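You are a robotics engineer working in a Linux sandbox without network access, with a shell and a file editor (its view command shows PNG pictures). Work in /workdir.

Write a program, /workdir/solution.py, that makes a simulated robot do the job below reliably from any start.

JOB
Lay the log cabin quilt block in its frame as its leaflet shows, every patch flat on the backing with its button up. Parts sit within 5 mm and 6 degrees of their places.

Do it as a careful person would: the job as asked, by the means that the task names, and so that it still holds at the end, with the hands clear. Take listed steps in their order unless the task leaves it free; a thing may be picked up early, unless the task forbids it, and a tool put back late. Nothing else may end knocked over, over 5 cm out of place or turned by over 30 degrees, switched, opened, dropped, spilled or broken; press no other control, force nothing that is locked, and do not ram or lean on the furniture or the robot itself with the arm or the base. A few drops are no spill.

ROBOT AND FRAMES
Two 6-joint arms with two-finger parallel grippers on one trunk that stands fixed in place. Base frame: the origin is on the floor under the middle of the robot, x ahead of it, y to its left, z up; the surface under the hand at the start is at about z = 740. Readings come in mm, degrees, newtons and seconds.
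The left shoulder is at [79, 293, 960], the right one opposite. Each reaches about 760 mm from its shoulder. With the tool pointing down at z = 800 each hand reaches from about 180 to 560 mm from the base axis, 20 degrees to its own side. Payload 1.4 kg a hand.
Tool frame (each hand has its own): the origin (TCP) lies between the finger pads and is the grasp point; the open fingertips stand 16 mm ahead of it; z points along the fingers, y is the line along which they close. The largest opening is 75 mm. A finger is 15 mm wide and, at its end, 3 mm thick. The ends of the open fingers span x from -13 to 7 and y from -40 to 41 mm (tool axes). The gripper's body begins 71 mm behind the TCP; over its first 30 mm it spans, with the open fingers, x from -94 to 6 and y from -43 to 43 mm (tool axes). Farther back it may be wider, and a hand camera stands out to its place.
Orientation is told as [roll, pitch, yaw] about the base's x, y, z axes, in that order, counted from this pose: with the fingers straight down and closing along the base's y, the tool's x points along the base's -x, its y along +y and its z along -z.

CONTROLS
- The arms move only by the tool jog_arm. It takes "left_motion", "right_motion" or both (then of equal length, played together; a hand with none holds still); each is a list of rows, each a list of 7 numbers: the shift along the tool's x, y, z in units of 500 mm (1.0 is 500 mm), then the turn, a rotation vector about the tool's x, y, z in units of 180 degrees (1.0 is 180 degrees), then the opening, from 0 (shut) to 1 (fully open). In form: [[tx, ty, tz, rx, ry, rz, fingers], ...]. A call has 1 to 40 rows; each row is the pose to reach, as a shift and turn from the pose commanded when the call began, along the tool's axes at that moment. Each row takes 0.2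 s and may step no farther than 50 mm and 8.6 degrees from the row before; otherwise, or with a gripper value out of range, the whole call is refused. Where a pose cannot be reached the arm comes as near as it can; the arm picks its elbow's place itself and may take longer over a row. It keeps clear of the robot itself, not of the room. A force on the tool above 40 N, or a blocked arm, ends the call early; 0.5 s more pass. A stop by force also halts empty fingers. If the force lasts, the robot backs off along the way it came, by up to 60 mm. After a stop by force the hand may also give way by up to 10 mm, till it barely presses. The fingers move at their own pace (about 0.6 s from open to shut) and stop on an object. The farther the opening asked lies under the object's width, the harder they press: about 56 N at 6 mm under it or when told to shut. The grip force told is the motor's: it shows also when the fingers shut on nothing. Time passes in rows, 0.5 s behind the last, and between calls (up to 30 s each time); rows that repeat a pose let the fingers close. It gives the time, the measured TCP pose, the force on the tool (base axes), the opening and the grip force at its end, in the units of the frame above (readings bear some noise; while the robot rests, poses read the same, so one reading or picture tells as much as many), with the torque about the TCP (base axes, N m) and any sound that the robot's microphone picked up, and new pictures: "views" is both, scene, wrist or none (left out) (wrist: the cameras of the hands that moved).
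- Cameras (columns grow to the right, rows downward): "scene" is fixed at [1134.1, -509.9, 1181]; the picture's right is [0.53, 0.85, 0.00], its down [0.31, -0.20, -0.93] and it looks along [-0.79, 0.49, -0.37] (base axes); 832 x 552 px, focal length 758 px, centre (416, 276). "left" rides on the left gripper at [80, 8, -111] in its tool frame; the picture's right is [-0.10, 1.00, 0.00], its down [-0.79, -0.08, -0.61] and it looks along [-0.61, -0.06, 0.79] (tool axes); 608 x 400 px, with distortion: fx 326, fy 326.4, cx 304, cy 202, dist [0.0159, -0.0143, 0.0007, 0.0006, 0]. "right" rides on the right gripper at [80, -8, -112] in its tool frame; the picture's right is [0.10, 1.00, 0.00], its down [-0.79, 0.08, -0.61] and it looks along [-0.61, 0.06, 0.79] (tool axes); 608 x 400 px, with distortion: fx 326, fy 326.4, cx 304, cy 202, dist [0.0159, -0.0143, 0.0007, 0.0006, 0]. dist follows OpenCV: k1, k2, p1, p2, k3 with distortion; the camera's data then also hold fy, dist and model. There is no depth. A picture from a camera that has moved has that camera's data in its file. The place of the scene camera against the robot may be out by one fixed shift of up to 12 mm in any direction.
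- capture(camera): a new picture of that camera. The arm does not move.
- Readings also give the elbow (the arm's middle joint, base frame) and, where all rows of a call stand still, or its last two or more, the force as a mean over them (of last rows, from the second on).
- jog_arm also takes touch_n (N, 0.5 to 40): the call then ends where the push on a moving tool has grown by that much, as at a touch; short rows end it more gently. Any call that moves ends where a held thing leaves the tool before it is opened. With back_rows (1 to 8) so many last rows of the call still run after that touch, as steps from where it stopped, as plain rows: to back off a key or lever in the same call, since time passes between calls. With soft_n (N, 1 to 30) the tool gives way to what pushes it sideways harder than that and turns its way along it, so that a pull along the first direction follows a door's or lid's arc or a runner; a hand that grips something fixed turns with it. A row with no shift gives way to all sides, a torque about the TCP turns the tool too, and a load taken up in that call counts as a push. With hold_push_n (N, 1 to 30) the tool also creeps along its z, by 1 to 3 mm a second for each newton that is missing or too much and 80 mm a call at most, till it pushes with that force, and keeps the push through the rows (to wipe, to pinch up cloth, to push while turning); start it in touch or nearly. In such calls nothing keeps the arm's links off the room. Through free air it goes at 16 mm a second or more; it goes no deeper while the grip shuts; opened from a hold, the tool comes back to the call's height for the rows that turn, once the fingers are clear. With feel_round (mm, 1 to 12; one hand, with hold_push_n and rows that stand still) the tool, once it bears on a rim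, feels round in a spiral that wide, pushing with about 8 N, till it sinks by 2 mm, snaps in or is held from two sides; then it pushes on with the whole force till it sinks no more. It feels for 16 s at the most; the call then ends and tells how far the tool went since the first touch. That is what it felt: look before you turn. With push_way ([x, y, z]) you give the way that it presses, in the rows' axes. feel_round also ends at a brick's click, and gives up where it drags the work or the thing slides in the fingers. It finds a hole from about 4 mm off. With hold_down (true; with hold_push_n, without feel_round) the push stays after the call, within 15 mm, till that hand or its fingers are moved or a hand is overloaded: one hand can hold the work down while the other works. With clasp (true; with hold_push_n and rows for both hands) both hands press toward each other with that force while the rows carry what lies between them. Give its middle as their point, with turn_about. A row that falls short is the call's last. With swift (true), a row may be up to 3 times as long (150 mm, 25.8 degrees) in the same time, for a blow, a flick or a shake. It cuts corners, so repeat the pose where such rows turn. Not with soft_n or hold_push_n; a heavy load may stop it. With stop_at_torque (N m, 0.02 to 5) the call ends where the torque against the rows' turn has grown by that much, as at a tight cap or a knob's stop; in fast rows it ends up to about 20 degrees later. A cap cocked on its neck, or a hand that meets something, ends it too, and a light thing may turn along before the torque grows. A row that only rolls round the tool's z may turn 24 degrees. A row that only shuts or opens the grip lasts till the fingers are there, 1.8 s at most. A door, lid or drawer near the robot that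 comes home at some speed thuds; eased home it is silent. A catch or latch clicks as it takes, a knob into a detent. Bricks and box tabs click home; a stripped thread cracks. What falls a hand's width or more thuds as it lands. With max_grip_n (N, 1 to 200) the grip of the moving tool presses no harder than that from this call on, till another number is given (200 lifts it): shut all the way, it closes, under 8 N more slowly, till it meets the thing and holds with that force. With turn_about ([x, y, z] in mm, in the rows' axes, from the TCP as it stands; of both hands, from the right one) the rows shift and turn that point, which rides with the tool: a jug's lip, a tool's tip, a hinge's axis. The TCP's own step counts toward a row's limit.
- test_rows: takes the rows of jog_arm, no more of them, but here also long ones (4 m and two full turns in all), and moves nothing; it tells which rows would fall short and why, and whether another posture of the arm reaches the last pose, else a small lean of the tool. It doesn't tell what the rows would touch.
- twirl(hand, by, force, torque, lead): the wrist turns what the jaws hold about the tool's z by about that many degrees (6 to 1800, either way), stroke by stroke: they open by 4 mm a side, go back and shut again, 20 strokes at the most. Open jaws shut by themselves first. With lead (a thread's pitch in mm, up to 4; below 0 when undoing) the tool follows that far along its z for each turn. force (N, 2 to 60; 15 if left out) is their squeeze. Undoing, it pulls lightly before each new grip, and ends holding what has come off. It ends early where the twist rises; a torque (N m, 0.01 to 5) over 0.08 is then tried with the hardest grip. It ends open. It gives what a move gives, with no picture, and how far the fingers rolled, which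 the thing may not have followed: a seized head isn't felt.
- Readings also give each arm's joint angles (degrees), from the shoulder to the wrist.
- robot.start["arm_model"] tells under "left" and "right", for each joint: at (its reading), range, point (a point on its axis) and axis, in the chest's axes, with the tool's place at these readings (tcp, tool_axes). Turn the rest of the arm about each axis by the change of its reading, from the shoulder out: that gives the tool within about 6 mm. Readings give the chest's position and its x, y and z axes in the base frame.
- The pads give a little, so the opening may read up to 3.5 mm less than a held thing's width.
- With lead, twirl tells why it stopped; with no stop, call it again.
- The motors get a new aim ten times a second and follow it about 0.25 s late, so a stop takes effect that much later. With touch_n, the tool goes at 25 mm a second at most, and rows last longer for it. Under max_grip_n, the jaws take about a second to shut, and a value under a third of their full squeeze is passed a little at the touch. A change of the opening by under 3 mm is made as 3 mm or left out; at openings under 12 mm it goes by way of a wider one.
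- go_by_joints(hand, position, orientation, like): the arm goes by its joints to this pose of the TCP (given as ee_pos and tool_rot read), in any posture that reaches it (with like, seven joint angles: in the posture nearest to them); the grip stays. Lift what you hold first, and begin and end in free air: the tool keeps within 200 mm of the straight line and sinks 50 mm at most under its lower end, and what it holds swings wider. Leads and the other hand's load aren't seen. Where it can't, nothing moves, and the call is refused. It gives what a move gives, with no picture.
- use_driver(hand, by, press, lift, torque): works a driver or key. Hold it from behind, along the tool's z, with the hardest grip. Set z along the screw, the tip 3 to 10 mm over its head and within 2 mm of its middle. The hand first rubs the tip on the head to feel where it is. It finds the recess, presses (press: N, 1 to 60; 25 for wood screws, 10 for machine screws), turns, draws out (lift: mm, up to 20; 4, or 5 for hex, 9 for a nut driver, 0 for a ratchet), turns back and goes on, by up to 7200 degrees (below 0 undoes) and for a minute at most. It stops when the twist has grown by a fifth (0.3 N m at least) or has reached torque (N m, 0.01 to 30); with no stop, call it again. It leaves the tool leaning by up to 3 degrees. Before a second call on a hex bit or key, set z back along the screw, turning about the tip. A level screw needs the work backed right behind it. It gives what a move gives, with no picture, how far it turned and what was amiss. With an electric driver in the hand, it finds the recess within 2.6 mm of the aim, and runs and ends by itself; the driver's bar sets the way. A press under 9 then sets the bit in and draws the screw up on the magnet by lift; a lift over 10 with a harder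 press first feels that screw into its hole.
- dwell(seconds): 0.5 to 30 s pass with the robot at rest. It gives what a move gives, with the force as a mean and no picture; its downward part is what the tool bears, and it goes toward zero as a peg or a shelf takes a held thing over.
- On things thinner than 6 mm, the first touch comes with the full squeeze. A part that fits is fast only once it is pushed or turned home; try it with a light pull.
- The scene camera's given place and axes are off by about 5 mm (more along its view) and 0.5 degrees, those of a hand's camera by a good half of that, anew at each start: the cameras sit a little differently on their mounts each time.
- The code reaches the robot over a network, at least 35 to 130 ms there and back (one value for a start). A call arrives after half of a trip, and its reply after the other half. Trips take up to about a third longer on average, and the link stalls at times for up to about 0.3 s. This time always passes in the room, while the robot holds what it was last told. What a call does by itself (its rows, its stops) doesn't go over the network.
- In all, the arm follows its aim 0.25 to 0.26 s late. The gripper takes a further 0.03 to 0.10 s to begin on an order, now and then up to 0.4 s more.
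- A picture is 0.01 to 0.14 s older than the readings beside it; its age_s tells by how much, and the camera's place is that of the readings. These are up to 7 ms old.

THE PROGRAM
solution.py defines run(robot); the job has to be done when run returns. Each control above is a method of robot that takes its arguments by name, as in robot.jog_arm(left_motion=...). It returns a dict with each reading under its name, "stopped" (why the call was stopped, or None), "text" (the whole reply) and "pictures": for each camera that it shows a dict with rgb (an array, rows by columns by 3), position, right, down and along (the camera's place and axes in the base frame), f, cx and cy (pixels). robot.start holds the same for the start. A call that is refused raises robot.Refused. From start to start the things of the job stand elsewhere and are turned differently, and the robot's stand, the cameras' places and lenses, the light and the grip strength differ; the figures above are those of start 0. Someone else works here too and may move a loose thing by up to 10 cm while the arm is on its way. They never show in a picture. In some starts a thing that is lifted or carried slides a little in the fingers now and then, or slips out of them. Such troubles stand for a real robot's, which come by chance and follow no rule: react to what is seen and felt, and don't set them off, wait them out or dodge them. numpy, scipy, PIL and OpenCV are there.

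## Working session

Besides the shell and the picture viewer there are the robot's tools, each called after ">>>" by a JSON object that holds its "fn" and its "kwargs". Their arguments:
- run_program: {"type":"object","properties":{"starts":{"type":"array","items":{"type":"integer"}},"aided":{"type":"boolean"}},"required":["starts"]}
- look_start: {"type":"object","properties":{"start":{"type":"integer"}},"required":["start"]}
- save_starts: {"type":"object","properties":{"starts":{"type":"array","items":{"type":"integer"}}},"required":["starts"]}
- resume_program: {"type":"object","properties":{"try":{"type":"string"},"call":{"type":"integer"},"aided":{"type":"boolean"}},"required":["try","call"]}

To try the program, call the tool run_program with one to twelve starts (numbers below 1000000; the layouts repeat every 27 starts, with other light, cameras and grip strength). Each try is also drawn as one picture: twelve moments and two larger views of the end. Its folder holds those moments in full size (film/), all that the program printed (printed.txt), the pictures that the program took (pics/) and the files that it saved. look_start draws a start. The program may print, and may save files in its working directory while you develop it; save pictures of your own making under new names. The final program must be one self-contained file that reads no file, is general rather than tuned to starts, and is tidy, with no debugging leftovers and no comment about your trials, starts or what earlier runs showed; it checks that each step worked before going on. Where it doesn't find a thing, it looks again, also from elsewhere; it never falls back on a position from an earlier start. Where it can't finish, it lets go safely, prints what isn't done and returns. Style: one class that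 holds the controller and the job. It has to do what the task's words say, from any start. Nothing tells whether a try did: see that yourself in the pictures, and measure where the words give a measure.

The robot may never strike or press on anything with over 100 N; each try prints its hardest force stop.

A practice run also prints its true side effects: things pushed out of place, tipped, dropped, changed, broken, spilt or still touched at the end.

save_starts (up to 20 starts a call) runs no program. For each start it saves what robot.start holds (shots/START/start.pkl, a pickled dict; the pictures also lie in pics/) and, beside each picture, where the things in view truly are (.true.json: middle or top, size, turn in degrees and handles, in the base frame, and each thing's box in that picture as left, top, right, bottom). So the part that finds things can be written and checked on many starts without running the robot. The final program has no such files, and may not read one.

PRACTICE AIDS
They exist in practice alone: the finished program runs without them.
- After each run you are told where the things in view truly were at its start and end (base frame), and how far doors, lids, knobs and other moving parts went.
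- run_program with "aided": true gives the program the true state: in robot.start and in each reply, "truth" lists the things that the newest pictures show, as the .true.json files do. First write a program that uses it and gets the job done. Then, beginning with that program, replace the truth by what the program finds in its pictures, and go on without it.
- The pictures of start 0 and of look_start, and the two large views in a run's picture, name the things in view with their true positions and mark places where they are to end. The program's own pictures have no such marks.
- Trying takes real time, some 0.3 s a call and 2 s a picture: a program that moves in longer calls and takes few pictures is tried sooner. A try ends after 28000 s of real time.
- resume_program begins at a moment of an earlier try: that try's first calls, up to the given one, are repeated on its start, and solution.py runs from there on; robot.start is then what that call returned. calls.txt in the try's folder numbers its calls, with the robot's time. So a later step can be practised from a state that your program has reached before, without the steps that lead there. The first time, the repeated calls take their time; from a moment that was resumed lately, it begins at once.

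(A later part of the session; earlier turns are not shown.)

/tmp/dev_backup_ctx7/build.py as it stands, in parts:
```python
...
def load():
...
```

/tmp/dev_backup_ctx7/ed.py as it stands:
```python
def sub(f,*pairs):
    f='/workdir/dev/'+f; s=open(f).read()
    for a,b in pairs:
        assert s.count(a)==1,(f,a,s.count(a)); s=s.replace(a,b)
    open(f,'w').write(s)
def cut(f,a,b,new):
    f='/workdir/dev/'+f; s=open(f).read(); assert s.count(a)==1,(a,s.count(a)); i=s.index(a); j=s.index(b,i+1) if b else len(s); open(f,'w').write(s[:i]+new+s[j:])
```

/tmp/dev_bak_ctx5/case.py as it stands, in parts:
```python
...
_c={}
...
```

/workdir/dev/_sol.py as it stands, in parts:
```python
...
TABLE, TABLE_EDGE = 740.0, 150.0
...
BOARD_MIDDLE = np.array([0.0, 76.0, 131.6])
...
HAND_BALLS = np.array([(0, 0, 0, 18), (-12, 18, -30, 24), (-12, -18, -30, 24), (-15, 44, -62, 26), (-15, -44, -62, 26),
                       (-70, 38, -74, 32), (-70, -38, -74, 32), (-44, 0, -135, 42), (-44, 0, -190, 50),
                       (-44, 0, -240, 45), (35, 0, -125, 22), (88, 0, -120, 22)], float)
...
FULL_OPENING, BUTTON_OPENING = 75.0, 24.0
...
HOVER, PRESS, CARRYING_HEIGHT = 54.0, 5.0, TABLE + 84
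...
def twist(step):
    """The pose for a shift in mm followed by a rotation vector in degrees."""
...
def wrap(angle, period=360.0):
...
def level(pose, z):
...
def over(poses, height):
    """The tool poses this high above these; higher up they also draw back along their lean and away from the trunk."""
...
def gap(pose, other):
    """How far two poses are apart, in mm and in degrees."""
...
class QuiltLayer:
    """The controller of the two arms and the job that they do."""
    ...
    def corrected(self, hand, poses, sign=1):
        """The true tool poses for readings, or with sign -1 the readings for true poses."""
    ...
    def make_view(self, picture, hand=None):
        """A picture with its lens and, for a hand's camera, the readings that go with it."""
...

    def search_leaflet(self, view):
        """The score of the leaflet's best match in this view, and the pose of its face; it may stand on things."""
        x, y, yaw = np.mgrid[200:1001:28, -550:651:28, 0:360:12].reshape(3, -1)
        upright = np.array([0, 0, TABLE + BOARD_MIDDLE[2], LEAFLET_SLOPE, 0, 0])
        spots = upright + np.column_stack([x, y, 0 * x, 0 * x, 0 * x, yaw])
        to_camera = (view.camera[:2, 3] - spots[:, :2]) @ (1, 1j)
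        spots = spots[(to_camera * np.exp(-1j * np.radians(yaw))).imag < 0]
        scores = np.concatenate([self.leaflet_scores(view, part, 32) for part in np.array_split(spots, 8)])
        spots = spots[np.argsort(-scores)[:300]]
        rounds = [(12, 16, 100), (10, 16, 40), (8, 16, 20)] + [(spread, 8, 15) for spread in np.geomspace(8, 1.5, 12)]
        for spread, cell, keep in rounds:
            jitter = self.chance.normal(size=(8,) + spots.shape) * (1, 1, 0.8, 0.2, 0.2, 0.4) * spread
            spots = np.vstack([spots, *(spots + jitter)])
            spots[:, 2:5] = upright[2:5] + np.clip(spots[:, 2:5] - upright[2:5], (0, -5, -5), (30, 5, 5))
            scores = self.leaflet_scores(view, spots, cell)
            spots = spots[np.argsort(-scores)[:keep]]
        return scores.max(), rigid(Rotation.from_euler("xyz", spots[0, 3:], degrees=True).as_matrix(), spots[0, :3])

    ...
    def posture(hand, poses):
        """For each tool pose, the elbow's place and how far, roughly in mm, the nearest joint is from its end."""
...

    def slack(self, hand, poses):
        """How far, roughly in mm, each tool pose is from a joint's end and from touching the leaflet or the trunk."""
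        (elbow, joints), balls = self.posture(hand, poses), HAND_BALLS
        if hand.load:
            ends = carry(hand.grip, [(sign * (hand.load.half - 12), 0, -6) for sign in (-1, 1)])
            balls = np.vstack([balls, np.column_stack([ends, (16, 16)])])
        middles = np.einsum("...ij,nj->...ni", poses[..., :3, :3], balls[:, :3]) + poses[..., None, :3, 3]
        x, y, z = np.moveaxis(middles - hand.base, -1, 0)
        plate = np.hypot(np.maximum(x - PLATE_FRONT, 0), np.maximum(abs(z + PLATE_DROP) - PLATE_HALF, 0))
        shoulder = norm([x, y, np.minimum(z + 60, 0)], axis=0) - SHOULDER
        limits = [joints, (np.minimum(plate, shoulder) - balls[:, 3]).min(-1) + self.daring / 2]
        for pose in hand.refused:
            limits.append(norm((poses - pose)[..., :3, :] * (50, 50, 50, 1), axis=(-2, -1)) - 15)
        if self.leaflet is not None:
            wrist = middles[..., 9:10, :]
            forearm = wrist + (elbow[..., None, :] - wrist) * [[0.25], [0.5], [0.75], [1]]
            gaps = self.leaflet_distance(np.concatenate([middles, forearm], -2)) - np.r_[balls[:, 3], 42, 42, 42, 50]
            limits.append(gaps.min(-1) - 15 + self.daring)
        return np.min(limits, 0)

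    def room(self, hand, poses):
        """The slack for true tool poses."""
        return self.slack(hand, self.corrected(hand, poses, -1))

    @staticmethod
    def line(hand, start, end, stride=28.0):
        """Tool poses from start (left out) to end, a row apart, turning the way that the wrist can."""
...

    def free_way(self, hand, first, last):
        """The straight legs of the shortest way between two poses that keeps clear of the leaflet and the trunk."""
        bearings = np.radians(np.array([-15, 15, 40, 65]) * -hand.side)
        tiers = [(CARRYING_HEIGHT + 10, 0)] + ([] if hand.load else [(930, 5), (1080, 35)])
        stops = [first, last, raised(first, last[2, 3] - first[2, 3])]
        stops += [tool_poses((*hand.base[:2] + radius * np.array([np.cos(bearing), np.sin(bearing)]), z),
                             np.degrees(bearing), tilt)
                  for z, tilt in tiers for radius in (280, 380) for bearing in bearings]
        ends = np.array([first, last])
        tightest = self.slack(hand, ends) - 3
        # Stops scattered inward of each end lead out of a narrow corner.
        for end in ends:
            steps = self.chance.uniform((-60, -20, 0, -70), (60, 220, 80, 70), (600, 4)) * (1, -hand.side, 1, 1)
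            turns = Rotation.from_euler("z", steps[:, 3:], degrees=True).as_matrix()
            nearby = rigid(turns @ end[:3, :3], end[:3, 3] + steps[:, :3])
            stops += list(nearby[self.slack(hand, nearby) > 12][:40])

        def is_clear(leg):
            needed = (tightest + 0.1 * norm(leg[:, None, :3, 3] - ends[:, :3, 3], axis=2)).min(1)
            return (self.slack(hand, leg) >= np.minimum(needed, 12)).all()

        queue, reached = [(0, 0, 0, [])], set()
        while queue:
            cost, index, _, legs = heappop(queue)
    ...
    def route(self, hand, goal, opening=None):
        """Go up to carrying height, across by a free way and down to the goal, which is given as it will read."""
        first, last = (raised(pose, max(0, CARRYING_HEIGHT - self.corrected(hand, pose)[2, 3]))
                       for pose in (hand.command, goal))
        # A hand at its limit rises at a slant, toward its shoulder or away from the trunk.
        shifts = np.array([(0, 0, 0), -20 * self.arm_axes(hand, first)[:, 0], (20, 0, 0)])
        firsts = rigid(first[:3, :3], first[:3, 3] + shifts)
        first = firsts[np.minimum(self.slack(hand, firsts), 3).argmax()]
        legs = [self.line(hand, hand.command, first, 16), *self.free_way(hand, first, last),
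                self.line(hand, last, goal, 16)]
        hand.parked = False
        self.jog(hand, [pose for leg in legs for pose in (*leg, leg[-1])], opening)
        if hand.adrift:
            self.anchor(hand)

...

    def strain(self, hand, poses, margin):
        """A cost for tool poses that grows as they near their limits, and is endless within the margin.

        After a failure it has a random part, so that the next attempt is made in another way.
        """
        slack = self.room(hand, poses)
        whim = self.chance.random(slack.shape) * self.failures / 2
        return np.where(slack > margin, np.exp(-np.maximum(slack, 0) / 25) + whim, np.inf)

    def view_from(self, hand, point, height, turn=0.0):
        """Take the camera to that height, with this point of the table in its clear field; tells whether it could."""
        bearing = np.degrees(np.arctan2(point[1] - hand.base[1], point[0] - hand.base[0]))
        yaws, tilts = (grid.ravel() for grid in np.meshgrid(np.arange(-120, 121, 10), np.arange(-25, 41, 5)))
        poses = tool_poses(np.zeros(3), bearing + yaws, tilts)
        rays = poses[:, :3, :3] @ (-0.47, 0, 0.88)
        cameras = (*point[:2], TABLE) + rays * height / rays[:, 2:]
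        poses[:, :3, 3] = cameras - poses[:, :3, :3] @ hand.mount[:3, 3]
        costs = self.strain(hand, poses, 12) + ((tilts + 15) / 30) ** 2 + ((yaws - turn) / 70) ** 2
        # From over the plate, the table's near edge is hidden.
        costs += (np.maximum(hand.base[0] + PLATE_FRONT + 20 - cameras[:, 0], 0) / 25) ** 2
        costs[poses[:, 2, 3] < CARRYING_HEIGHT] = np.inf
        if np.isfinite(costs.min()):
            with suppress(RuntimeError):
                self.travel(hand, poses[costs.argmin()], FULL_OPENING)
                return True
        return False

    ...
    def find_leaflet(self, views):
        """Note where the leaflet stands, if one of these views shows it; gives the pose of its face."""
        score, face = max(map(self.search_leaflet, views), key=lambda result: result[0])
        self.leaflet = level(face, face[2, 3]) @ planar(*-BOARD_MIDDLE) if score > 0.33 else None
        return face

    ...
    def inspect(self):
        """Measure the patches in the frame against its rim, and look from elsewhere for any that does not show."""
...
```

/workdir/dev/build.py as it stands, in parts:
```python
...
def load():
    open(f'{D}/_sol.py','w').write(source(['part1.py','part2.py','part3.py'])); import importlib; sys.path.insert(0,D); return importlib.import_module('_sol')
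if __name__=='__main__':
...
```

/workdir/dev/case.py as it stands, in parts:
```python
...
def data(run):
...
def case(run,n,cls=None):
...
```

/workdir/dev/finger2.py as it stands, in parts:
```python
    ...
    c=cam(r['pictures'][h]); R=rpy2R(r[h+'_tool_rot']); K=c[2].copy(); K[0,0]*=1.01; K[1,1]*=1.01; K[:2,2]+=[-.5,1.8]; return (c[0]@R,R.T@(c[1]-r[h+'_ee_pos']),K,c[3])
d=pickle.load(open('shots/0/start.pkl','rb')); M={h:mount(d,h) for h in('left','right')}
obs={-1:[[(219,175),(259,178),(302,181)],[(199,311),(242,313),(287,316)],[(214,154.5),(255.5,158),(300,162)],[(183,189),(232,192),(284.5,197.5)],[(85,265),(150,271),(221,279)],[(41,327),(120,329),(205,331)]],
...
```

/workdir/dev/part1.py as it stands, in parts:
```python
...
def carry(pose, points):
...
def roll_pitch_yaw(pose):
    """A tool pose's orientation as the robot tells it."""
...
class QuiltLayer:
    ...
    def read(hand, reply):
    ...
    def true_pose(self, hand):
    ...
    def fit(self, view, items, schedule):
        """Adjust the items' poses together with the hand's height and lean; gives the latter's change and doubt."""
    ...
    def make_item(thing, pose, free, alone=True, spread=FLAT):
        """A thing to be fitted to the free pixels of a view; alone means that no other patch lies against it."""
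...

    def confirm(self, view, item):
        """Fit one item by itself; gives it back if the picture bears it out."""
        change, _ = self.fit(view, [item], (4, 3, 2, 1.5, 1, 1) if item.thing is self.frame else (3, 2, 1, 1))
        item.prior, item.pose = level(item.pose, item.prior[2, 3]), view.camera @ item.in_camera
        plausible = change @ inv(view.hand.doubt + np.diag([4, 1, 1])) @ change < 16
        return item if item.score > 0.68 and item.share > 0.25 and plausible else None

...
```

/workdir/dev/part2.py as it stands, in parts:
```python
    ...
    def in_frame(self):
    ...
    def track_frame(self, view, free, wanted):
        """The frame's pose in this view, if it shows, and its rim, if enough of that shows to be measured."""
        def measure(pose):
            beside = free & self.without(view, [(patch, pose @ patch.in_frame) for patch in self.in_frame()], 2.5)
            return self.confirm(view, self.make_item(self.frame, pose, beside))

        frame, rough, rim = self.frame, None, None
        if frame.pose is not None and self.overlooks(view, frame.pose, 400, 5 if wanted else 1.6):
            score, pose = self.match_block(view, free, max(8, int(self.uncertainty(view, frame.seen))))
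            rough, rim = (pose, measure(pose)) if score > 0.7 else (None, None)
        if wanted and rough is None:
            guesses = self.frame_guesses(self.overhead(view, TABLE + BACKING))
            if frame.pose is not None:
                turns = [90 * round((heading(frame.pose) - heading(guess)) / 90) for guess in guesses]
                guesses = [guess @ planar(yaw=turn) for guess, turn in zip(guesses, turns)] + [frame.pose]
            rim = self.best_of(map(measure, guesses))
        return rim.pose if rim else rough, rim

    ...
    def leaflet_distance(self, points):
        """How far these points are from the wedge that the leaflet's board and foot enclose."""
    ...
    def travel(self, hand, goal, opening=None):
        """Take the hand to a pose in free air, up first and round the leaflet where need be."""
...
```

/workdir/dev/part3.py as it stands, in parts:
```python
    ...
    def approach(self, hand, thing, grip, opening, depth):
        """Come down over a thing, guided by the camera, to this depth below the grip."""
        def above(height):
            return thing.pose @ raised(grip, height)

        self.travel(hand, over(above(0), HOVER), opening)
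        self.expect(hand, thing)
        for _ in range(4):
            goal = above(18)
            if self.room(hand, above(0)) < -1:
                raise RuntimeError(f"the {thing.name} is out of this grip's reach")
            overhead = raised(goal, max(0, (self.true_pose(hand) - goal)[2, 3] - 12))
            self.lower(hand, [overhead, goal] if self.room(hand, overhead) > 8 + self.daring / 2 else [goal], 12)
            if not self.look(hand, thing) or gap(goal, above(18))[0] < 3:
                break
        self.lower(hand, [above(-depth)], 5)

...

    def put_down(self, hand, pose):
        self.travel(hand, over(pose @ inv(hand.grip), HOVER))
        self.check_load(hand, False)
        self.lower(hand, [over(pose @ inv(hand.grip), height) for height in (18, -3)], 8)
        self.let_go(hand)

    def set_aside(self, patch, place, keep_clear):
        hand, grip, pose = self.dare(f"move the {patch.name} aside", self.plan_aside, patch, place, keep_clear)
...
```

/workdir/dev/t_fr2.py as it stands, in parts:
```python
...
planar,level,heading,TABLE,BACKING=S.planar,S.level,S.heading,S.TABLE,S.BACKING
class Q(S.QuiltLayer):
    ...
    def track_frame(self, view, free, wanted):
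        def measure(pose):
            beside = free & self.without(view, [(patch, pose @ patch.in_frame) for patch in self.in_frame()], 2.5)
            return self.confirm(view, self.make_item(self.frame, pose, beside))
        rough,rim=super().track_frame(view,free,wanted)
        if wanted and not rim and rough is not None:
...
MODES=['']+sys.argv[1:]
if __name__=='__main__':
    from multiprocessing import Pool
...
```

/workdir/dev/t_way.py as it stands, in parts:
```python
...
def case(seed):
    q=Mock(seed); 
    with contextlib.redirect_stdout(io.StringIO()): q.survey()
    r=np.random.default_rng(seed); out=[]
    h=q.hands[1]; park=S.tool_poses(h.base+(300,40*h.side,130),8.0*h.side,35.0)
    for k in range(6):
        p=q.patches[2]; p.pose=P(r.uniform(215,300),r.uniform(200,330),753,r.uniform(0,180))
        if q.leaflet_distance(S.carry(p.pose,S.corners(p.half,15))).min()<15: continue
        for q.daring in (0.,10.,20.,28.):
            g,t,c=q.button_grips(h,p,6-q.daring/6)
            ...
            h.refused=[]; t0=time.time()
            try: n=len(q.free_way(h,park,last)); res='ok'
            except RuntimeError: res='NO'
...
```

```bash
cd /workdir/dev && python - <<'E'
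from ed import sub
sub('part1.py',('''    def confirm(self, view, item):
        """Fit one item by itself; gives it back if the picture bears it out."""
        change, _ = self.fit(view, [item], (4, 3, 2, 1.5, 1, 1) if item.thing is self.frame else (3, 2, 1, 1))
''','''    def confirm(self, view, item, coarse=()):
        """Fit one item by itself, after any coarser rounds; gives it back if the picture bears it out."""
        change, _ = self.fit(view, [item], coarse + ((4, 3, 2, 1.5, 1, 1) if item.thing is self.frame else (3, 2, 1, 1)))
'''.replace('''        change, _ = self.fit(view, [item], coarse + ((4, 3, 2, 1.5, 1, 1) if item.thing is self.frame else (3, 2, 1, 1)))
''','''        fine = (4, 3, 2, 1.5, 1, 1) if item.thing is self.frame else (3, 2, 1, 1)
        change, _ = self.fit(view, [item], coarse + fine)
''')))
sub('part2.py',('''        def measure(pose):
''','''        def measure(pose, coarse=()):
'''),('''self.make_item(self.frame, pose, beside))
''','''self.make_item(self.frame, pose, beside), coarse)
'''),('''            rough, rim = (pose, measure(pose)) if score > 0.7 else (None, None)
        if wanted and rough is None:
''','''            rough, rim = (pose, measure(pose)) if score > 0.7 else (None, None)
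            if wanted and not rim and not self.in_frame():
                # At a flat slant, a slight lean of the hand puts the rim far from where it is sought.
                view.hand.doubt = view.hand.doubt + np.diag([0, 1.5, 1.5]) ** 2
                rim = measure(pose, (16, 12, 8, 6))
        if wanted and rough is None and not rim:
'''))
E
python t_fr2.py
cat > t_leaf.py <<'E'
"""python t_leaf.py RUN x y yaw : least clearance between hand balls and the true leaflet, at the ends of calls"""
from case import *
run=sys.argv[1]; x,y,yaw=map(float,sys.argv[2:5]); start,log,states=data(run)
q,h,v,w=case(run,sorted(states)[-1]); print('estimate',S.carry(q.leaflet,S.BOARD_MIDDLE),S.heading(q.leaflet)); est=q.leaflet
true=S.planar(x,y,873,yaw)@S.planar(*-S.BOARD_MIDDLE); B=S.HAND_BALLS
for i,(n,kw,r) in enumerate(log):
    ks=[k for k in states if k<=i+3]
    if not ks or n!='jog_arm': continue
    st=pickle.loads(states[max(ks)])[0]; h=[h for h in st['hands'] if h.name+'_motion' in kw][0]; q.read(h,r); P=q.true_pose(h); M=S.carry(P,B[:,:3]); d=[]
    for q.leaflet in (est,true): d.append(q.leaflet_distance(M)-B[:,3])
    if d[1].min()<22: print(i+1,h.name,P[:3,3].round(),S.roll_pitch_yaw(P).round(),'est %.0f true %.0f ball %d'%(d[0].min(),d[1].min(),d[1].argmin()),'F',r[h.name+'_wrist_force'])
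E
python t_leaf.py 041_start4024 483 270 1
```

```text
now 159 of 160 unperturbed misses [] err [ 0.6  2.2 12.9]
estimate [514.89 240.57 871.6 ] -0.3329251028297655
```

```bash
cd /workdir/dev && sed -i 's/true=S.planar(x,y,873,yaw)@S.planar(\*-S.BOARD_MIDDLE)/true=S.planar(x,y,740,yaw)@S.planar(0,-S.LEAFLET_DEPTH\/2)/; s/S.carry(q.leaflet,S.BOARD_MIDDLE)/S.carry(q.leaflet,(0,S.LEAFLET_DEPTH\/2,133))/; s/<22/<40/' t_leaf.py && python t_leaf.py 041_start4024 483 270 1; python - <<'E'
import json; 
for x in json.load(open('/workdir/shots/1/pics/000_scene.true.json')) if True else []:
    if isinstance(x,dict) and 'leaflet' in x.get('name',''): print(x)
E
```

```text
estimate [515.   261.07 873.  ] -0.3329251028297655
17 left [241. 216. 880.] [  1.  25. -62.] est 36 true 25 ball 0 F [-2.6, 1.2, 1.5]
18 left [240. 216. 880.] [  1.  25. -62.] est 36 true 25 ball 0 F [-0.2, -0.6, 1.8]
34 right [243.  90. 775.] [ 1. -1. 60.] est 46 true 31 ball 5 F [-0.9, 0.6, 1.2]
35 right [243.  90. 771.] [ 0. -1. 60.] est 45 true 28 ball 5 F [0.5, -0.4, 1.3]
186 right [243.  89. 771.] [-0. -1. 70.] est 43 true 37 ball 5 F [-0.2, 0.3, 1.8]
187 right [242.  89. 771.] [-0. -0. 70.] est 42 true 37 ball 5 F [0.4, 0.8, 4.5]
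```

```bash
cd /workdir/dev && cat > t_leaf2.py <<'E'
"""python t_leaf2.py RUN x y yaw : least clearance between hand/forearm and the true leaflet, along the rows"""
from case import *
run=sys.argv[1]; x,y,yaw=map(float,sys.argv[2:5]); start,log,states=data(run)
q,h,v,w=case(run,sorted(states)[-1]); est=q.leaflet
true=S.planar(x,y,740,yaw)@S.planar(0,-S.LEAFLET_DEPTH/2); B=S.HAND_BALLS
H={h.name:h for h in S.QuiltLayer(NS(start=start)).hands}
for i,(n,kw,r) in enumerate(log):
    if n!='jog_arm': continue
    h=H['left' if 'left_motion' in kw else 'right']; rows=np.array(kw[h.name+'_motion'])
    P=np.array([h.command@S.twist(np.r_[x[:3]*500,x[3:6]*180]) for x in rows]); h.command=P[-1]
    M=np.einsum("...ij,nj->...ni",P[...,:3,:3],B[:,:3])+P[...,None,:3,3]; el,_=q.posture(h,P); wr=M[:,9:10]
    M=np.concatenate([M,wr+(el[:,None]-wr)*[[.25],[.5],[.75],[1]]],1); R=np.r_[B[:,3],42,42,42,50]; d=[]
    for q.leaflet in (est,true): d.append(q.leaflet_distance(M)-R)
    k,b=np.unravel_index(d[1].argmin(),d[1].shape)
    if d[1].min()<20: print(i+1,h.name,'row',k,'of',len(P),P[k,:3,3].round(),S.roll_pitch_yaw(P[k]).round(),'est %.0f true %.0f ball %d at'%(d[0][k].min(),d[1].min(),b),M[k,b].round())
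E
python t_leaf2.py 041_start4024 483 270 1
cat > t_leaf3.py <<'E'
import os; os.environ['OMP_NUM_THREADS']=os.environ['OPENBLAS_NUM_THREADS']='1'
from case import *
import json
cv2.setNumThreads(1)
def truth(L):
    os.chdir('/workdir'); from vis import truth as t
    r=[x for x in t(L) if 'quilt block leaflet' in x['name']]; return r[0] if r else None
def one(d):
    n=int(d.split('start')[-1]); t=truth(n%27)
    if not t or n%27==3: return
    st=pickle.load(open(d+'/states.pkl','rb')); L=pickle.loads(st[min(st)])[0]['leaflet']
    if L is None: return n,n%27,None
    return n,n%27,(S.carry(L,(0,S.LEAFLET_DEPTH/2,0))[:2]-t['centre'][:2]).round(),round(S.wrap(S.heading(L)-t['yaw']),1)
R=[r for r in map(one,[d for d in sorted(glob.glob('/workdir/runs/0[34]*')) if os.path.exists(d+'/states.pkl') and os.path.basename(d)[:3]>='031']) if r]
seen=set()
for r in sorted(R,key=lambda r:r[1]):
    if r[0] not in seen: print(*r,end=' | '); seen.add(r[0])
E
python t_leaf3.py
```

```text
1026 0 [-13.  -8.] -0.3 | 4024 1 [32. -9.] -1.3 | 3026 2 [ 16. -39.] -1.8 | 2002 4 [-1. 20.] 0.1 | 3001 4 [ 18. -23.] -1.4 | 3028 4 [ 23. -12.] -0.9 | 3002 5 [-12.   6.] 0.8 | 2004 6 [15. -9.] -1.8 | 3003 6 [-9. 13.] -0.5 | 3004 7 [ 1. -3.] 0.0 | 2006 8 [-19.  11.] 0.2 | 3005 8 [-31.  21.] 1.0 | 1035 9 [ -3. -15.] -0.8 | 2007 9 [-16.   3.] 0.1 | 3006 9 [ 25. -34.] -2.9 | 3007 10 [-6.  8.] 0.0 | 4006 10 [-4. -2.] -0.4 | 2009 11 [-2. 10.] -0.1 | 2036 11 [-26.   0.] 0.7 | 3008 11 [-9. -3.] 0.1 | 2010 12 [-25.   1.] 0.7 | 3009 12 [-8. 12.] 0.3 | 1039 13 [-9.  1.] -0.7 | 3010 13 [ 5. -6.] -0.7 | 1041 15 [-13.   7.] 0.4 | 2013 15 [ 18. -36.] -2.0 | 2040 15 [ -1. -24.] 0.1 | 2067 15 [-30.  18.] 0.9 | 3012 15 [ 18. -11.] -1.2 | 3039 15 [  5. -23.] 0.3 | 1015 16 [ 19. -19.] -0.7 | 3013 16 [7. 7.] -0.8 | 2015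 17 [ 21. -16.] -1.4 | 3014 17 [ 5. -0.] 0.2 | 1017 18 [-4. 22.] 0.2 | 3015 18 [-5. -2.] 0.5 | 3016 19 [-2. -2.] 0.5 | 1019 20 [-10.  28.] 0.3 | 3017 20 [ 4. -0.] -0.7 | 1020 21 [-2.  2.] -0.3 | 3018 21 [1. 4.] -0.0 | 1021 22 [ 6. 12.] 0.0 | 3019 22 [-6. 14.] 0.1 | 1023 24 [-3. 17.] 0.0 | 3021 24 [-21.  16.] -0.0 | 1024 25 [  2. -13.] -1.3 | 2023 25 [14.  6.] -1.3 | 1025 26 [-3.  4.] 0.1 | 
```

```bash
cd /workdir/dev && sed -i 's/d\[1\].min()<20/d[1].min()<36/' t_leaf2.py && python t_leaf2.py 041_start4024 483 270 1; ls ../runs/041_start4024/film; python - <<'E'
import glob,cv2,numpy as np
for run in ('041_start4024','040_start4024'):
    F=sorted(glob.glob(f'/workdir/runs/{run}/film/*')); F=[f for f in F if f.endswith(('png','jpg'))]
    a=cv2.imread(F[0],0); H,W=a.shape; box=np.s_[int(.42*H):int(.75*H),int(.84*W):W]
    for f in F:
        b=cv2.imread(f,0)
        if b.shape==a.shape: print(f.split('/')[-1],np.round(cv2.phaseCorrelate(np.float32(a[box]),np.float32(b[box]))[0],1),end=' ')
    print()
E
awk '$1<50' ../runs/041_start4024/calls.txt | tr '\n' ';' | sed 's/ s jog_arm//g'
```

```text
17 left row 17 of 23 [258. 226. 911.] [  0.  16. -54.] est 30 true 21 ball 0 at [258. 226. 911.]
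18 left row 0 of 1 [239. 216. 875.] [  0.  25. -61.] est 34 true 24 ball 0 at [239. 216. 875.]
19 left row 2 of 12 [258. 206. 876.] [  0.  23. -56.] est 31 true 21 ball 0 at [258. 206. 876.]
34 right row 8 of 10 [243.  89. 767.] [ 1.  0. 60.] est 42 true 26 ball 5 at [246. 168. 841.]
35 right row 0 of 4 [243.  89. 767.] [ 1.  0. 60.] est 42 true 26 ball 5 at [246. 168. 841.]
36 right row 0 of 5 [243.  90. 780.] [ 0.  0. 60.] est 47 true 31 ball 5 at [246. 169. 854.]
186 right row 4 of 6 [241.  88. 766.] [ 1.  0. 70.] est 39 true 35 ball 5 at [230. 167. 840.]
187 right row 0 of 4 [241.  88. 766.] [ 1.  0. 70.] est 39 true 35 ball 5 at [230. 167. 840.]
00_0s.png
01_27s.png
02_71s.png
03_97s.png
04_127s.png
05_161s.png
06_216s.png
07_271s.png
08_339s.png
09_422s.png
10_525s.png
11_624s.png
00_0s.png [0.  0.5] 01_27s.png [0.  0.5] 02_71s.png [0.2 0.3] 03_97s.png [0.2 0.3] 04_127s.png [0.2 0.4] 05_161s.png [0.2 0.4] 06_216s.png [0.2 0.3] 07_271s.png [0.2 0.3] 08_339s.png [0.2 0.3] 09_422s.png [0.2 0.3] 10_525s.png [0.2 0.3] 11_624s.png [0.2 0.4] 
00_0s.png [0.  0.5] 01_27s.png [0.  0.5] 02_73s.png [0.2 0.4] 03_99s.png [0.2 0.4] 04_130s.png [0.2 0.4] 05_164s.png [0.2 0.4] 06_210s.png [0.2 0.4] 07_269s.png [0.2 0.4] 08_340s.png [0.2 0.4] 09_429s.png [0.2 0.4] 10_534s.png [0.2 0.4] 11_658s.png [0.2 0.4] 
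1 4.0;2 5.3;3 8.9;4 12.9;5 13.8;6 16.3;7 17.1;8 19.8;9 20.6;10 23.3;11 24.2;12 27.1;13 28.0;14 30.7;15 31.5;16 49.8;17 55.9;18 56.8;19 59.9;20 60.7;21 63.4;22 64.3;23 71.2;24 75.8;25 76.7;26 79.0;27 79.9;28 82.0;29 83.7;30 85.3;31 86.2;32 91.1;33 91.9;34 95.2;35 96.8;36 98.5;37 99.3;38 104.0;39 104.9;40 107.3;41 108.2;42 110.4;43 112.1;44 113.9;45 114.8;46 120.0;47 120.8;48 123.7;49 125.3;
```

```bash
cd /workdir/dev && cat > t_leaf4.py <<'E'
import os; os.environ['OMP_NUM_THREADS']=os.environ['OPENBLAS_NUM_THREADS']='1'
from case import *
import json,inspect,textwrap
from PIL import Image
cv2.setNumThreads(1); os.chdir('/workdir')
from vis import truth
def scene(d):
    p=json.load(open(d+'/pics/000_scene.json')); p['rgb']=np.array(Image.open(d+'/pics/000_scene.png').convert('RGB')); return p
src=textwrap.dedent(inspect.getsource(S.QuiltLayer.search_leaflet))
def variant(m):
    s=src
    if 'low' in m: s=s.replace('(0, -5, -5)','(-25, -5, -5)')
    if 'stiff' in m: s=s.replace('-5, -5)','-1, -1)').replace('5, 5))','1, 1))')
    if 'long' in m: s=s.replace('np.geomspace(8, 1.5, 12)','np.geomspace(8, 1, 30)')
    if 'sight' in m: s=s.replace("        spots = np.vstack([spots, *(spots + jitter)])","        sight = spots[:, :3] - view.camera[:3, 3]\n        jitter[..., :3] += self.chance.normal(size=(8, len(spots), 1)) * sight * spread / 400\n        spots = np.vstack([spots, *(spots + jitter)])")
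    ns={}; exec(s,vars(S),ns); return ns['search_leaflet']
start=pickle.load(open('shots/0/start.pkl','rb'))
def one(d):
    n=int(d.split('start')[-1]); t=[x for x in truth(n%27) if 'quilt block leaflet' in x['name']]
    if not t or n%27==3: return
    q=S.QuiltLayer(NS(start=start)); v=q.make_view(scene(d)); out=[]
    for m in MODES:
        q.chance=np.random.default_rng(0); sc,face=variant(m)(q,v); L=S.level(face,face[2,3])@S.planar(*-S.BOARD_MIDDLE)
        out.append(np.r_[S.carry(L,(0,S.LEAFLET_DEPTH/2,0))-(*t[0]['centre'][:2],740),S.wrap(S.heading(L)-t[0]['yaw']),sc])
    return n,np.array(out)
MODES=sys.argv[1:]
if __name__=='__main__':
    from multiprocessing import Pool
    D={int(d.split('start')[-1]):d for d in sorted(glob.glob('/workdir/runs/03[6-9]_*')+glob.glob('/workdir/runs/040_*')) if os.path.exists(d+'/pics/000_scene.json')}
    with Pool(2) as p: R=[r for r in p.map(one,list(D.values()),1) if r]
    A=np.array([r[1] for r in R]); pickle.dump(R,open('/tmp/leaf4.pkl','wb'))
    for i,m in enumerate(MODES):
        ok=A[:,i,4]>0.33; e=np.linalg.norm(A[ok,i,:2],axis=1); print(m,ok.sum(),'of',len(A),'err',np.percentile(e,(50,90,100)).round(0),'mean',A[ok,i].mean(0),'sd',A[ok,i].std(0))
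E
time python t_leaf4.py now low low+sight low+sight+stiff
```

```text
now 51 of 51 err [10. 29. 42.] mean [-0.21 -1.22  2.6  -0.31  0.78] sd [12.81 12.17  4.08  0.72  0.05]
low 51 of 51 err [12. 19. 35.] mean [-4.6   2.79  0.73 -0.08  0.8 ] sd [8.49 8.32 6.51 0.54 0.03]
low+sight 51 of 51 err [10. 18. 26.] mean [-4.23  2.6   0.79 -0.18  0.8 ] sd [8.37 7.14 7.1  0.49 0.03]
low+sight+stiff 51 of 51 err [12. 18. 22.] mean [-4.74  2.78  0.72 -0.13  0.8 ] sd [8.36 7.38 6.97 0.45 0.03]
real	1m33.742s
user	2m51.472s
sys	0m9.583s
```

```bash
cd /workdir/dev && cp _sol.py /tmp/sol_before.py && python - <<'E'
from ed import sub
sub('part1.py',('''        for spread, cell, keep in rounds:
            jitter = self.chance.normal(size=(8,) + spots.shape) * (1, 1, 0.8, 0.2, 0.2, 0.4) * spread
            spots = np.vstack([spots, *(spots + jitter)])
            spots[:, 2:5] = upright[2:5] + np.clip(spots[:, 2:5] - upright[2:5], (0, -5, -5), (30, 5, 5))
''','''        # The distance along the sight is the least sure, and the camera's own error may make the board seem low.
        for spread, cell, keep in rounds:
            jitter = self.chance.normal(size=(8,) + spots.shape) * (1, 1, 0.8, 0.2, 0.2, 0.4)
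            jitter[..., :3] += self.chance.normal(size=(8, len(spots), 1)) * (spots[:, :3] - view.camera[:3, 3]) / 400
            spots = np.vstack([spots, *(spots + jitter * spread)])
            spots[:, 2:5] = upright[2:5] + np.clip(spots[:, 2:5] - upright[2:5], (-25, -5, -5), (30, 5, 5))
'''))
sub('part3.py',('''        self.leaflet = level(face, face[2, 3]) @ planar(*-BOARD_MIDDLE) if score > 0.33 else None
''','''        height = max(face[2, 3], TABLE + BOARD_MIDDLE[2])
        self.leaflet = level(face, height) @ planar(*-BOARD_MIDDLE) if score > 0.33 else None
'''))
sub('part2.py',('''    def slack(self, hand, poses):
''','''    def slack(self, hand, poses, opening=0.0):
'''),('''        (elbow, joints), balls = self.posture(hand, poses), HAND_BALLS
''','''        fingertips = [(0, side * max(opening / 2 - 12, 0), 0, 18) for side in (-1, 1)]
        (elbow, joints), balls = self.posture(hand, poses), np.vstack([HAND_BALLS, fingertips])
'''),('''    def room(self, hand, poses):
        """The slack for true tool poses."""
        return self.slack(hand, self.corrected(hand, poses, -1))
''','''    def room(self, hand, poses, opening=0.0):
        """The slack for true tool poses."""
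        return self.slack(hand, self.corrected(hand, poses, -1), opening)
'''),('''    def free_way(self, hand, first, last):
''','''    def free_way(self, hand, first, last, opening):
'''),('''        tightest = self.slack(hand, ends) - 3
''','''        tightest = self.slack(hand, ends, opening) - 3
'''),('''nearby[self.slack(hand, nearby) > 12]''','''nearby[self.slack(hand, nearby, opening) > 12]'''),
('''            return (self.slack(hand, leg) >= np''','''            return (self.slack(hand, leg, opening) >= np'''),
('''        legs = [self.line(hand, hand.command, first, 16), *self.free_way(hand, first, last),
''','''        legs = [self.line(hand, hand.command, first, 16), *self.free_way(hand, first, last, opening or hand.asked),
'''),('''    def strain(self, hand, poses, margin):
''','''    def strain(self, hand, poses, margin, opening=0.0):
'''),('''        slack = self.room(hand, poses)
''','''        slack = self.room(hand, poses, opening)
'''),('''        costs = self.strain(hand, poses, 12) + ((tilts''','''        costs = self.strain(hand, poses, 12, FULL_OPENING) + ((tilts'''))
E
sed -i 's/q.free_way(h,park,last)/q.free_way(h,park,last,24)/' t_way.py
cat > t_leaf5.py <<'E'
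import os; os.environ['OMP_NUM_THREADS']=os.environ['OPENBLAS_NUM_THREADS']='1'
from case import *
import json
from PIL import Image
cv2.setNumThreads(1); os.chdir('/workdir'); sys.path.insert(0,'/tmp'); import sol_before as O
from vis import truth
def pic(d,c):
    p=json.load(open(d+f'/pics/000_{c}.json')); p['rgb']=np.array(Image.open(d+f'/pics/000_{c}.png').convert('RGB')); return p
def one(d):
    if 'shots' in d: n=int(d.split('/')[-1]); start=pickle.load(open(d+'/start.pkl','rb'))
    else: n=int(d.split('start')[-1]); start=pickle.load(open(d+'/log.pkl','rb'))[0]
    t=[x for x in truth(n%27) if 'quilt block leaflet' in x['name']]; out=[]
    for M in (O,S):
        q=M.QuiltLayer(NS(start=start)); P=start['pictures']; V=[q.make_view(P['scene'])]+[q.make_view(P[h.name],h) for h in q.hands]
        res=[q.search_leaflet(v) for v in V]; k=int(np.argmax([r[0] for r in res])); sc,face=res[k]; L=S.level(face,face[2,3])@S.planar(*-S.BOARD_MIDDLE)
        out.append(np.r_[S.carry(L,(0,S.LEAFLET_DEPTH/2,0))-((*t[0]['centre'][:2],740) if t else (0,0,740)),S.wrap(S.heading(L)-(t[0]['yaw'] if t else 0)),sc,k,bool(t)])
    return n,np.array(out)
if __name__=='__main__':
    from multiprocessing import Pool
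    D={int(d.split('start')[-1]):d for d in sorted(glob.glob('/workdir/runs/0[34]*')+glob.glob('/workdir/runs/02[78]*')) if os.path.exists(d+'/log.pkl')}
    D.update({int(d.split('/')[-1]):d for d in glob.glob('/workdir/shots/*')})
    with Pool(2) as p: R=p.map(one,list(D.values()),1)
    N=[r for r in R if r[1][0,6] and r[0]%27!=3]; A=np.array([r[1] for r in N])
    for i in (0,1):
        ok=A[:,i,4]>0.33; e=np.linalg.norm(A[ok,i,:2],axis=1); print(ok.sum(),'of',len(A),'err',np.percentile(e,(50,90,100)).round(0),'hand views best',(A[:,i,5]>0).sum(),'least score',A[:,i,4].min().round(2))
    for n,a in sorted(R,key=lambda r:r[0]%27):
        if n%27==3 or not a[0,6] or np.linalg.norm(a[1,:2])>26: print(n,n%27,a[0,:6].round(1),a[1,:6].round(2))
E
time python t_leaf5.py
```

```text
92 of 92 err [15. 27. 43.] hand views best 0 least score 0.58
92 of 92 err [11. 20. 27.] hand views best 0 least score 0.74
3 3 [  8.  -13.9  29.5   1.    0.6   0. ] [  7.16 -14.03  30.     0.98   0.63   0.  ]
30 3 [-3.1  1.2 17.7  0.2  0.7  0. ] [-3.92  1.91 18.62  0.21  0.65  0.  ]
84 3 [13.4  9.9 24.4  0.7  0.5  0. ] [14.39 10.39 22.92  1.23  0.54  0.  ]
111 3 [10.8 10.3 15.1  0.8  0.6  0. ] [10.09  9.35 16.51  0.43  0.62  0.  ]
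57 3 [ 4.9  5.8 24.2  1.   0.6  0. ] [ 7.17  5.65 21.93  1.16  0.61  0.  ]
2028 3 [ 1.   0.4 20.5  0.4  0.7  0. ] [ 0.38  0.77 19.33  0.34  0.72  0.  ]
3000 3 [ 4.  -3.8 13.5 -0.   0.7  0. ] [ 4.87 -4.09 14.02 -0.31  0.67  0.  ]
138 3 [11.3 -1.8  8.8  1.1  0.6  0. ] [ 3.4   0.02 18.82  0.85  0.62  0.  ]
3005 8 [-31.1  21.3   5.7   1.    0.8   0. ] [-22.06  13.99   8.41   0.77   0.82   0.  ]
2010 12 [-25.1   0.6   5.    0.7   0.8   0. ] [-26.69   2.16   4.2    0.72   0.77   0.  ]
1013 14 [658.6 161.2   0.    2.6   0.8   0. ] [650.56 169.01  -5.3    2.86   0.79   0.  ]
2012 14 [654.  155.    1.9   2.5   0.8   0. ] [646.21 160.54  -2.91   3.31   0.83   0.  ]
3011 14 [644.1 170.9   0.6   2.9   0.8   0. ] [650.12 167.27   3.01   2.64   0.83   0.  ]
14 14 [662.7 163.1   9.5   2.3   0.8   0. ] [661.58 163.61   9.61   2.45   0.84   0.  ]
1022 23 [779.8  89.8   0.  -88.1   0.7   0. ] [786.69 102.42  -4.96 -87.99   0.76   0.  ]
2021 23 [811.2  89.3  13.  -88.5   0.8   0. ] [807.83  84.91  14.52 -88.5    0.8    0.  ]
3020 23 [785.2  96.7   7.2 -87.6   0.8   0. ] [783.16  94.11   7.47 -87.48   0.8    0.  ]
23 23 [796.5  79.5   0.  -88.9   0.6   0. ] [803.75  90.37  -4.32 -88.43   0.65   0.  ]
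real	5m6.276s
user	9m16.678s
sys	0m38.681s
```

```bash
cd /workdir/dev && cat > t_leaf6.py <<'E'
from case import *
import json
from PIL import Image
sys.path.insert(0,'/tmp'); import sol_before as O
start=pickle.load(open('/workdir/shots/0/start.pkl','rb'))
for d in sorted(glob.glob('/workdir/runs/0[234]*')):
    if int(d.split('start')[-1])%27!=3 or os.path.basename(d)<'027' if (os:=__import__('os')) else 0: continue
    for f in sorted(glob.glob(d+'/pics/*_scene.png'))[1:]:
        p=json.load(open(f[:-3]+'json')); p['rgb']=np.array(Image.open(f).convert('RGB')); o=[]
        for M in (O,S):
            q=M.QuiltLayer(NS(start=start)); sc,face=q.search_leaflet(q.make_view(p)); o.append((round(float(sc),2),face[:3,3].round().tolist()))
        print(d[-14:],f[-13:-10],*o)
E
sed -i '1i import os' t_leaf6.py; sed -i "s/ if (os:=__import__('os')) else 0//" t_leaf6.py; python t_leaf6.py
```

```text
uns/027_start3 014 (0.11, [416.0, 39.0, 872.0]) (0.11, [535.0, -91.0, 885.0])
uns/027_start3 315 (0.67, [422.0, -119.0, 884.0]) (0.66, [419.0, -118.0, 889.0])
ns/027_start30 014 (0.11, [695.0, 593.0, 876.0]) (0.13, [297.0, 162.0, 850.0])
ns/027_start30 303 (0.67, [414.0, -102.0, 872.0]) (0.67, [416.0, -103.0, 868.0])
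ns/027_start84 014 (0.12, [307.0, 166.0, 877.0]) (0.12, [189.0, -475.0, 902.0])
ns/027_start84 050 (0.7, [441.0, -80.0, 896.0]) (0.7, [441.0, -80.0, 894.0])
s/028_start111 014 (0.11, [414.0, 46.0, 878.0]) (0.12, [521.0, -64.0, 898.0])
s/028_start111 356 (0.62, [428.0, -88.0, 872.0]) (0.64, [430.0, -88.0, 866.0])
ns/028_start57 014 (0.11, [302.0, 163.0, 872.0]) (0.11, [524.0, -74.0, 890.0])
ns/028_start57 327 (0.64, [426.0, -95.0, 872.0]) (0.64, [428.0, -96.0, 870.0])
ns/028_start84 014 (0.12, [309.0, 170.0, 873.0]) (0.12, [307.0, -502.0, 867.0])
ns/028_start84 328 (0.7, [435.0, -88.0, 872.0]) (0.69, [438.0, -89.0, 867.0])
/029_start1002 014 (0.12, [317.0, 165.0, 872.0]) (0.13, [309.0, 155.0, 866.0])
/029_start1002 346 (0.74, [432.0, -93.0, 881.0]) (0.73, [431.0, -92.0, 883.0])
/033_start2028 014 (0.13, [979.0, 88.0, 872.0]) (0.12, [284.0, 154.0, 899.0])
/033_start2028 314 (0.74, [421.0, -98.0, 872.0]) (0.74, [420.0, -98.0, 871.0])
/036_start3000 014 (0.12, [522.0, -72.0, 893.0]) (0.11, [420.0, 49.0, 848.0])
/036_start3000 317 (0.69, [418.0, -107.0, 872.0]) (0.69, [422.0, -109.0, 864.0])
/040_start4026 014 (0.11, [415.0, 57.0, 872.0]) (0.12, [430.0, 57.0, 850.0])
/040_start4026 315 (0.62, [429.0, -80.0, 872.0]) (0.63, [430.0, -81.0, 869.0])
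```

```bash
cd /workdir && rm -f /tmp/leaf[0-9].pkl /tmp/leaf[12][0-9].pkl; python dev/t_way.py; time timeout 540 python dev/fuzz.py 200 27
```

```text
Counter({'ok': 120}) 0.7058333333333332 1.0
220 L4 False steps 0 worst 0 {} ['Not done: the frame is nowhere to be seen. Not in place when last seen: red patch, yellow ']
225 L9 False steps 8 worst 0 {'short': 11} ['Not done: the left arm fell short. Not in place when last seen: blue patch, pink patch, cr']
26 runs 24 ok; steps 12.7 worst {1: 14, 0: 10, 2: 1, 3: 1} {'short': 13, 'put': 2, 'bump': 1} 24.8 s
real	5m27.593s
user	10m33.263s
sys	0m4.645s
```

```bash
cd /workdir && (python dev/fuzz.py 225 1 v 2>&1 | tail -42 | cut -c1-420) ; echo ------; python dev/fuzz.py 220 1 v 2>&1 | tail -5 | cut -c1-300
```

```text
PLACE [ 450. -225.]
ASIDE purple patch
 approach right purple patch [ 402. -131.] true [ 383. -135.] tilt 5 daring 0.0
ASIDE cream patch
 approach right cream patch [391. -12.] true [368. -17.] tilt 5 daring 0.0
ASIDE green patch
 approach right green patch [499.   3.] true [479.   4.] tilt 10 daring 0.0
ASIDE pink patch
 approach right pink patch [ 647. -166.] true [ 634. -159.] tilt 30 daring 0.0
 approach left frame [684. 106.] true [677.  82.] tilt 25 daring 0.0
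LAY red patch right
 approach right red patch [313.  78.] true [293.  72.] tilt 0 daring 0.0
LAY yellow patch right
 approach right yellow patch [384. 112.] true [364. 110.] tilt 5 daring 0.0
ASIDE white patch
 approach left white patch [539. 198.] true [522. 202.] tilt 5 daring 0.0
LAY white patch right
 approach right white patch [340.  56.] true [324.  39.] tilt 0 daring 0.0
ASIDE teal patch
 approach left teal patch [324. 233.] true [306. 228.] tilt 0 daring 0.0
LAY teal patch right
 approach right teal patch [325.  59.] true [306.  40.] tilt 0 daring 0.0
ASIDE blue patch
 approach left blue patch [273. 358.] true [259. 334.] tilt 20 daring 20.0
short left [268. 354. 787.]
FAIL the left arm fell short
short left [268. 354. 831.]
short left [268. 354. 831.]
short left [268. 354. 831.]
short left [268. 354. 831.]
short left [268. 354. 831.]
short left [268. 354. 831.]
short left [268. 354. 831.]
short left [268. 354. 831.]
short left [268. 354. 831.]
short left [268. 354. 831.]
(225, False, 8, 0, 227, ['short', 'short', 'short', 'short', 'short', 'short', 'short', 'short', 'short', 'short', 'short'], ['Not done: the left arm fell short. Not in place when last seen: blue patch, pink patch, cream patch, green patch, purple patch.', 'Not done: the left arm fell short.', 'Not done: the left arm fell short.', 'Not done: the left arm fell short.'], ['Trying again: the left arm fell short.', 'Tryi
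------
(220, False, 0, 0, 104, [], ['Not done: the frame is nowhere to be seen. Not in place when last seen: red patch, yellow patch, white patch, teal patch, blue patch, pink patch, cream patch, green patch, purple patch.'], [], 18.276888132095337)
```

```bash
cd /workdir/dev && grep -n "fingertips = " part2.py && grep -n "coarse" part2.py && python - <<'E'
from ed import sub
sub('part3.py',('''            if self.room(hand, above(0)) < -1:
''','''            if min(self.room(hand, above(0)), self.room(hand, over(above(0), HOVER)) + 3) < -1:
'''),('''    def put_down(self, hand, pose):
        self.travel(hand, over(pose @ inv(hand.grip), HOVER))
''','''    def put_down(self, hand, pose):
        """Set the carried patch on the table; a hand that is nearly over the place goes straight down."""
        hover = over(pose @ inv(hand.grip), HOVER)
        distance, angle = gap(self.true_pose(hand), hover)
        if distance > 45 or angle > 10:
            self.travel(hand, hover)
'''))
E
cd /workdir && python dev/fuzz.py 225 1 v 2>&1 | tail -22 | cut -c1-330
```

```text
256:        fingertips = [(0, side * max(opening / 2 - 12, 0), 0, 18) for side in (-1, 1)]
44:        def measure(pose, coarse=()):
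46:            return self.confirm(view, self.make_item(self.frame, pose, beside), coarse)
LAY teal patch right
 approach right teal patch [325.  59.] true [306.  40.] tilt 0 daring 0.0
ASIDE blue patch
 approach left blue patch [273. 358.] true [259. 334.] tilt 20 daring 20.0
short left [268. 354. 787.]
FAIL the left arm fell short
short left [268. 354. 831.]
short left [268. 354. 788.]
short left [268. 354. 805.]
ASIDE blue patch
 approach left blue patch [267. 356.] true [259. 334.] tilt 55 daring 10.0
LAY blue patch right
 approach right blue patch [427. -99.] true [406. -92.] tilt 0 daring 0.0
LAY pink patch right
 approach right pink patch [386.  24.] true [369.  24.] tilt 5 daring 0.0
LAY cream patch right
 approach right cream patch [252. 106.] true [241.  84.] tilt 5 daring 0.0
LAY green patch right
 approach right green patch [244. -67.] true [224. -70.] tilt 10 daring 0.0
LAY purple patch right
 approach right purple patch [308. -72.] true [283. -80.] tilt 5 daring 0.0
(225, True, 15, 4, 347, ['short', 'short', 'short', 'short'], [], ['Trying again: the left arm fell short.', 'Trying again: the left arm fell short.', 'Trying again: the left arm fell short.', 'Trying again: the left arm fell short.'], 29.006892919540405)
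```

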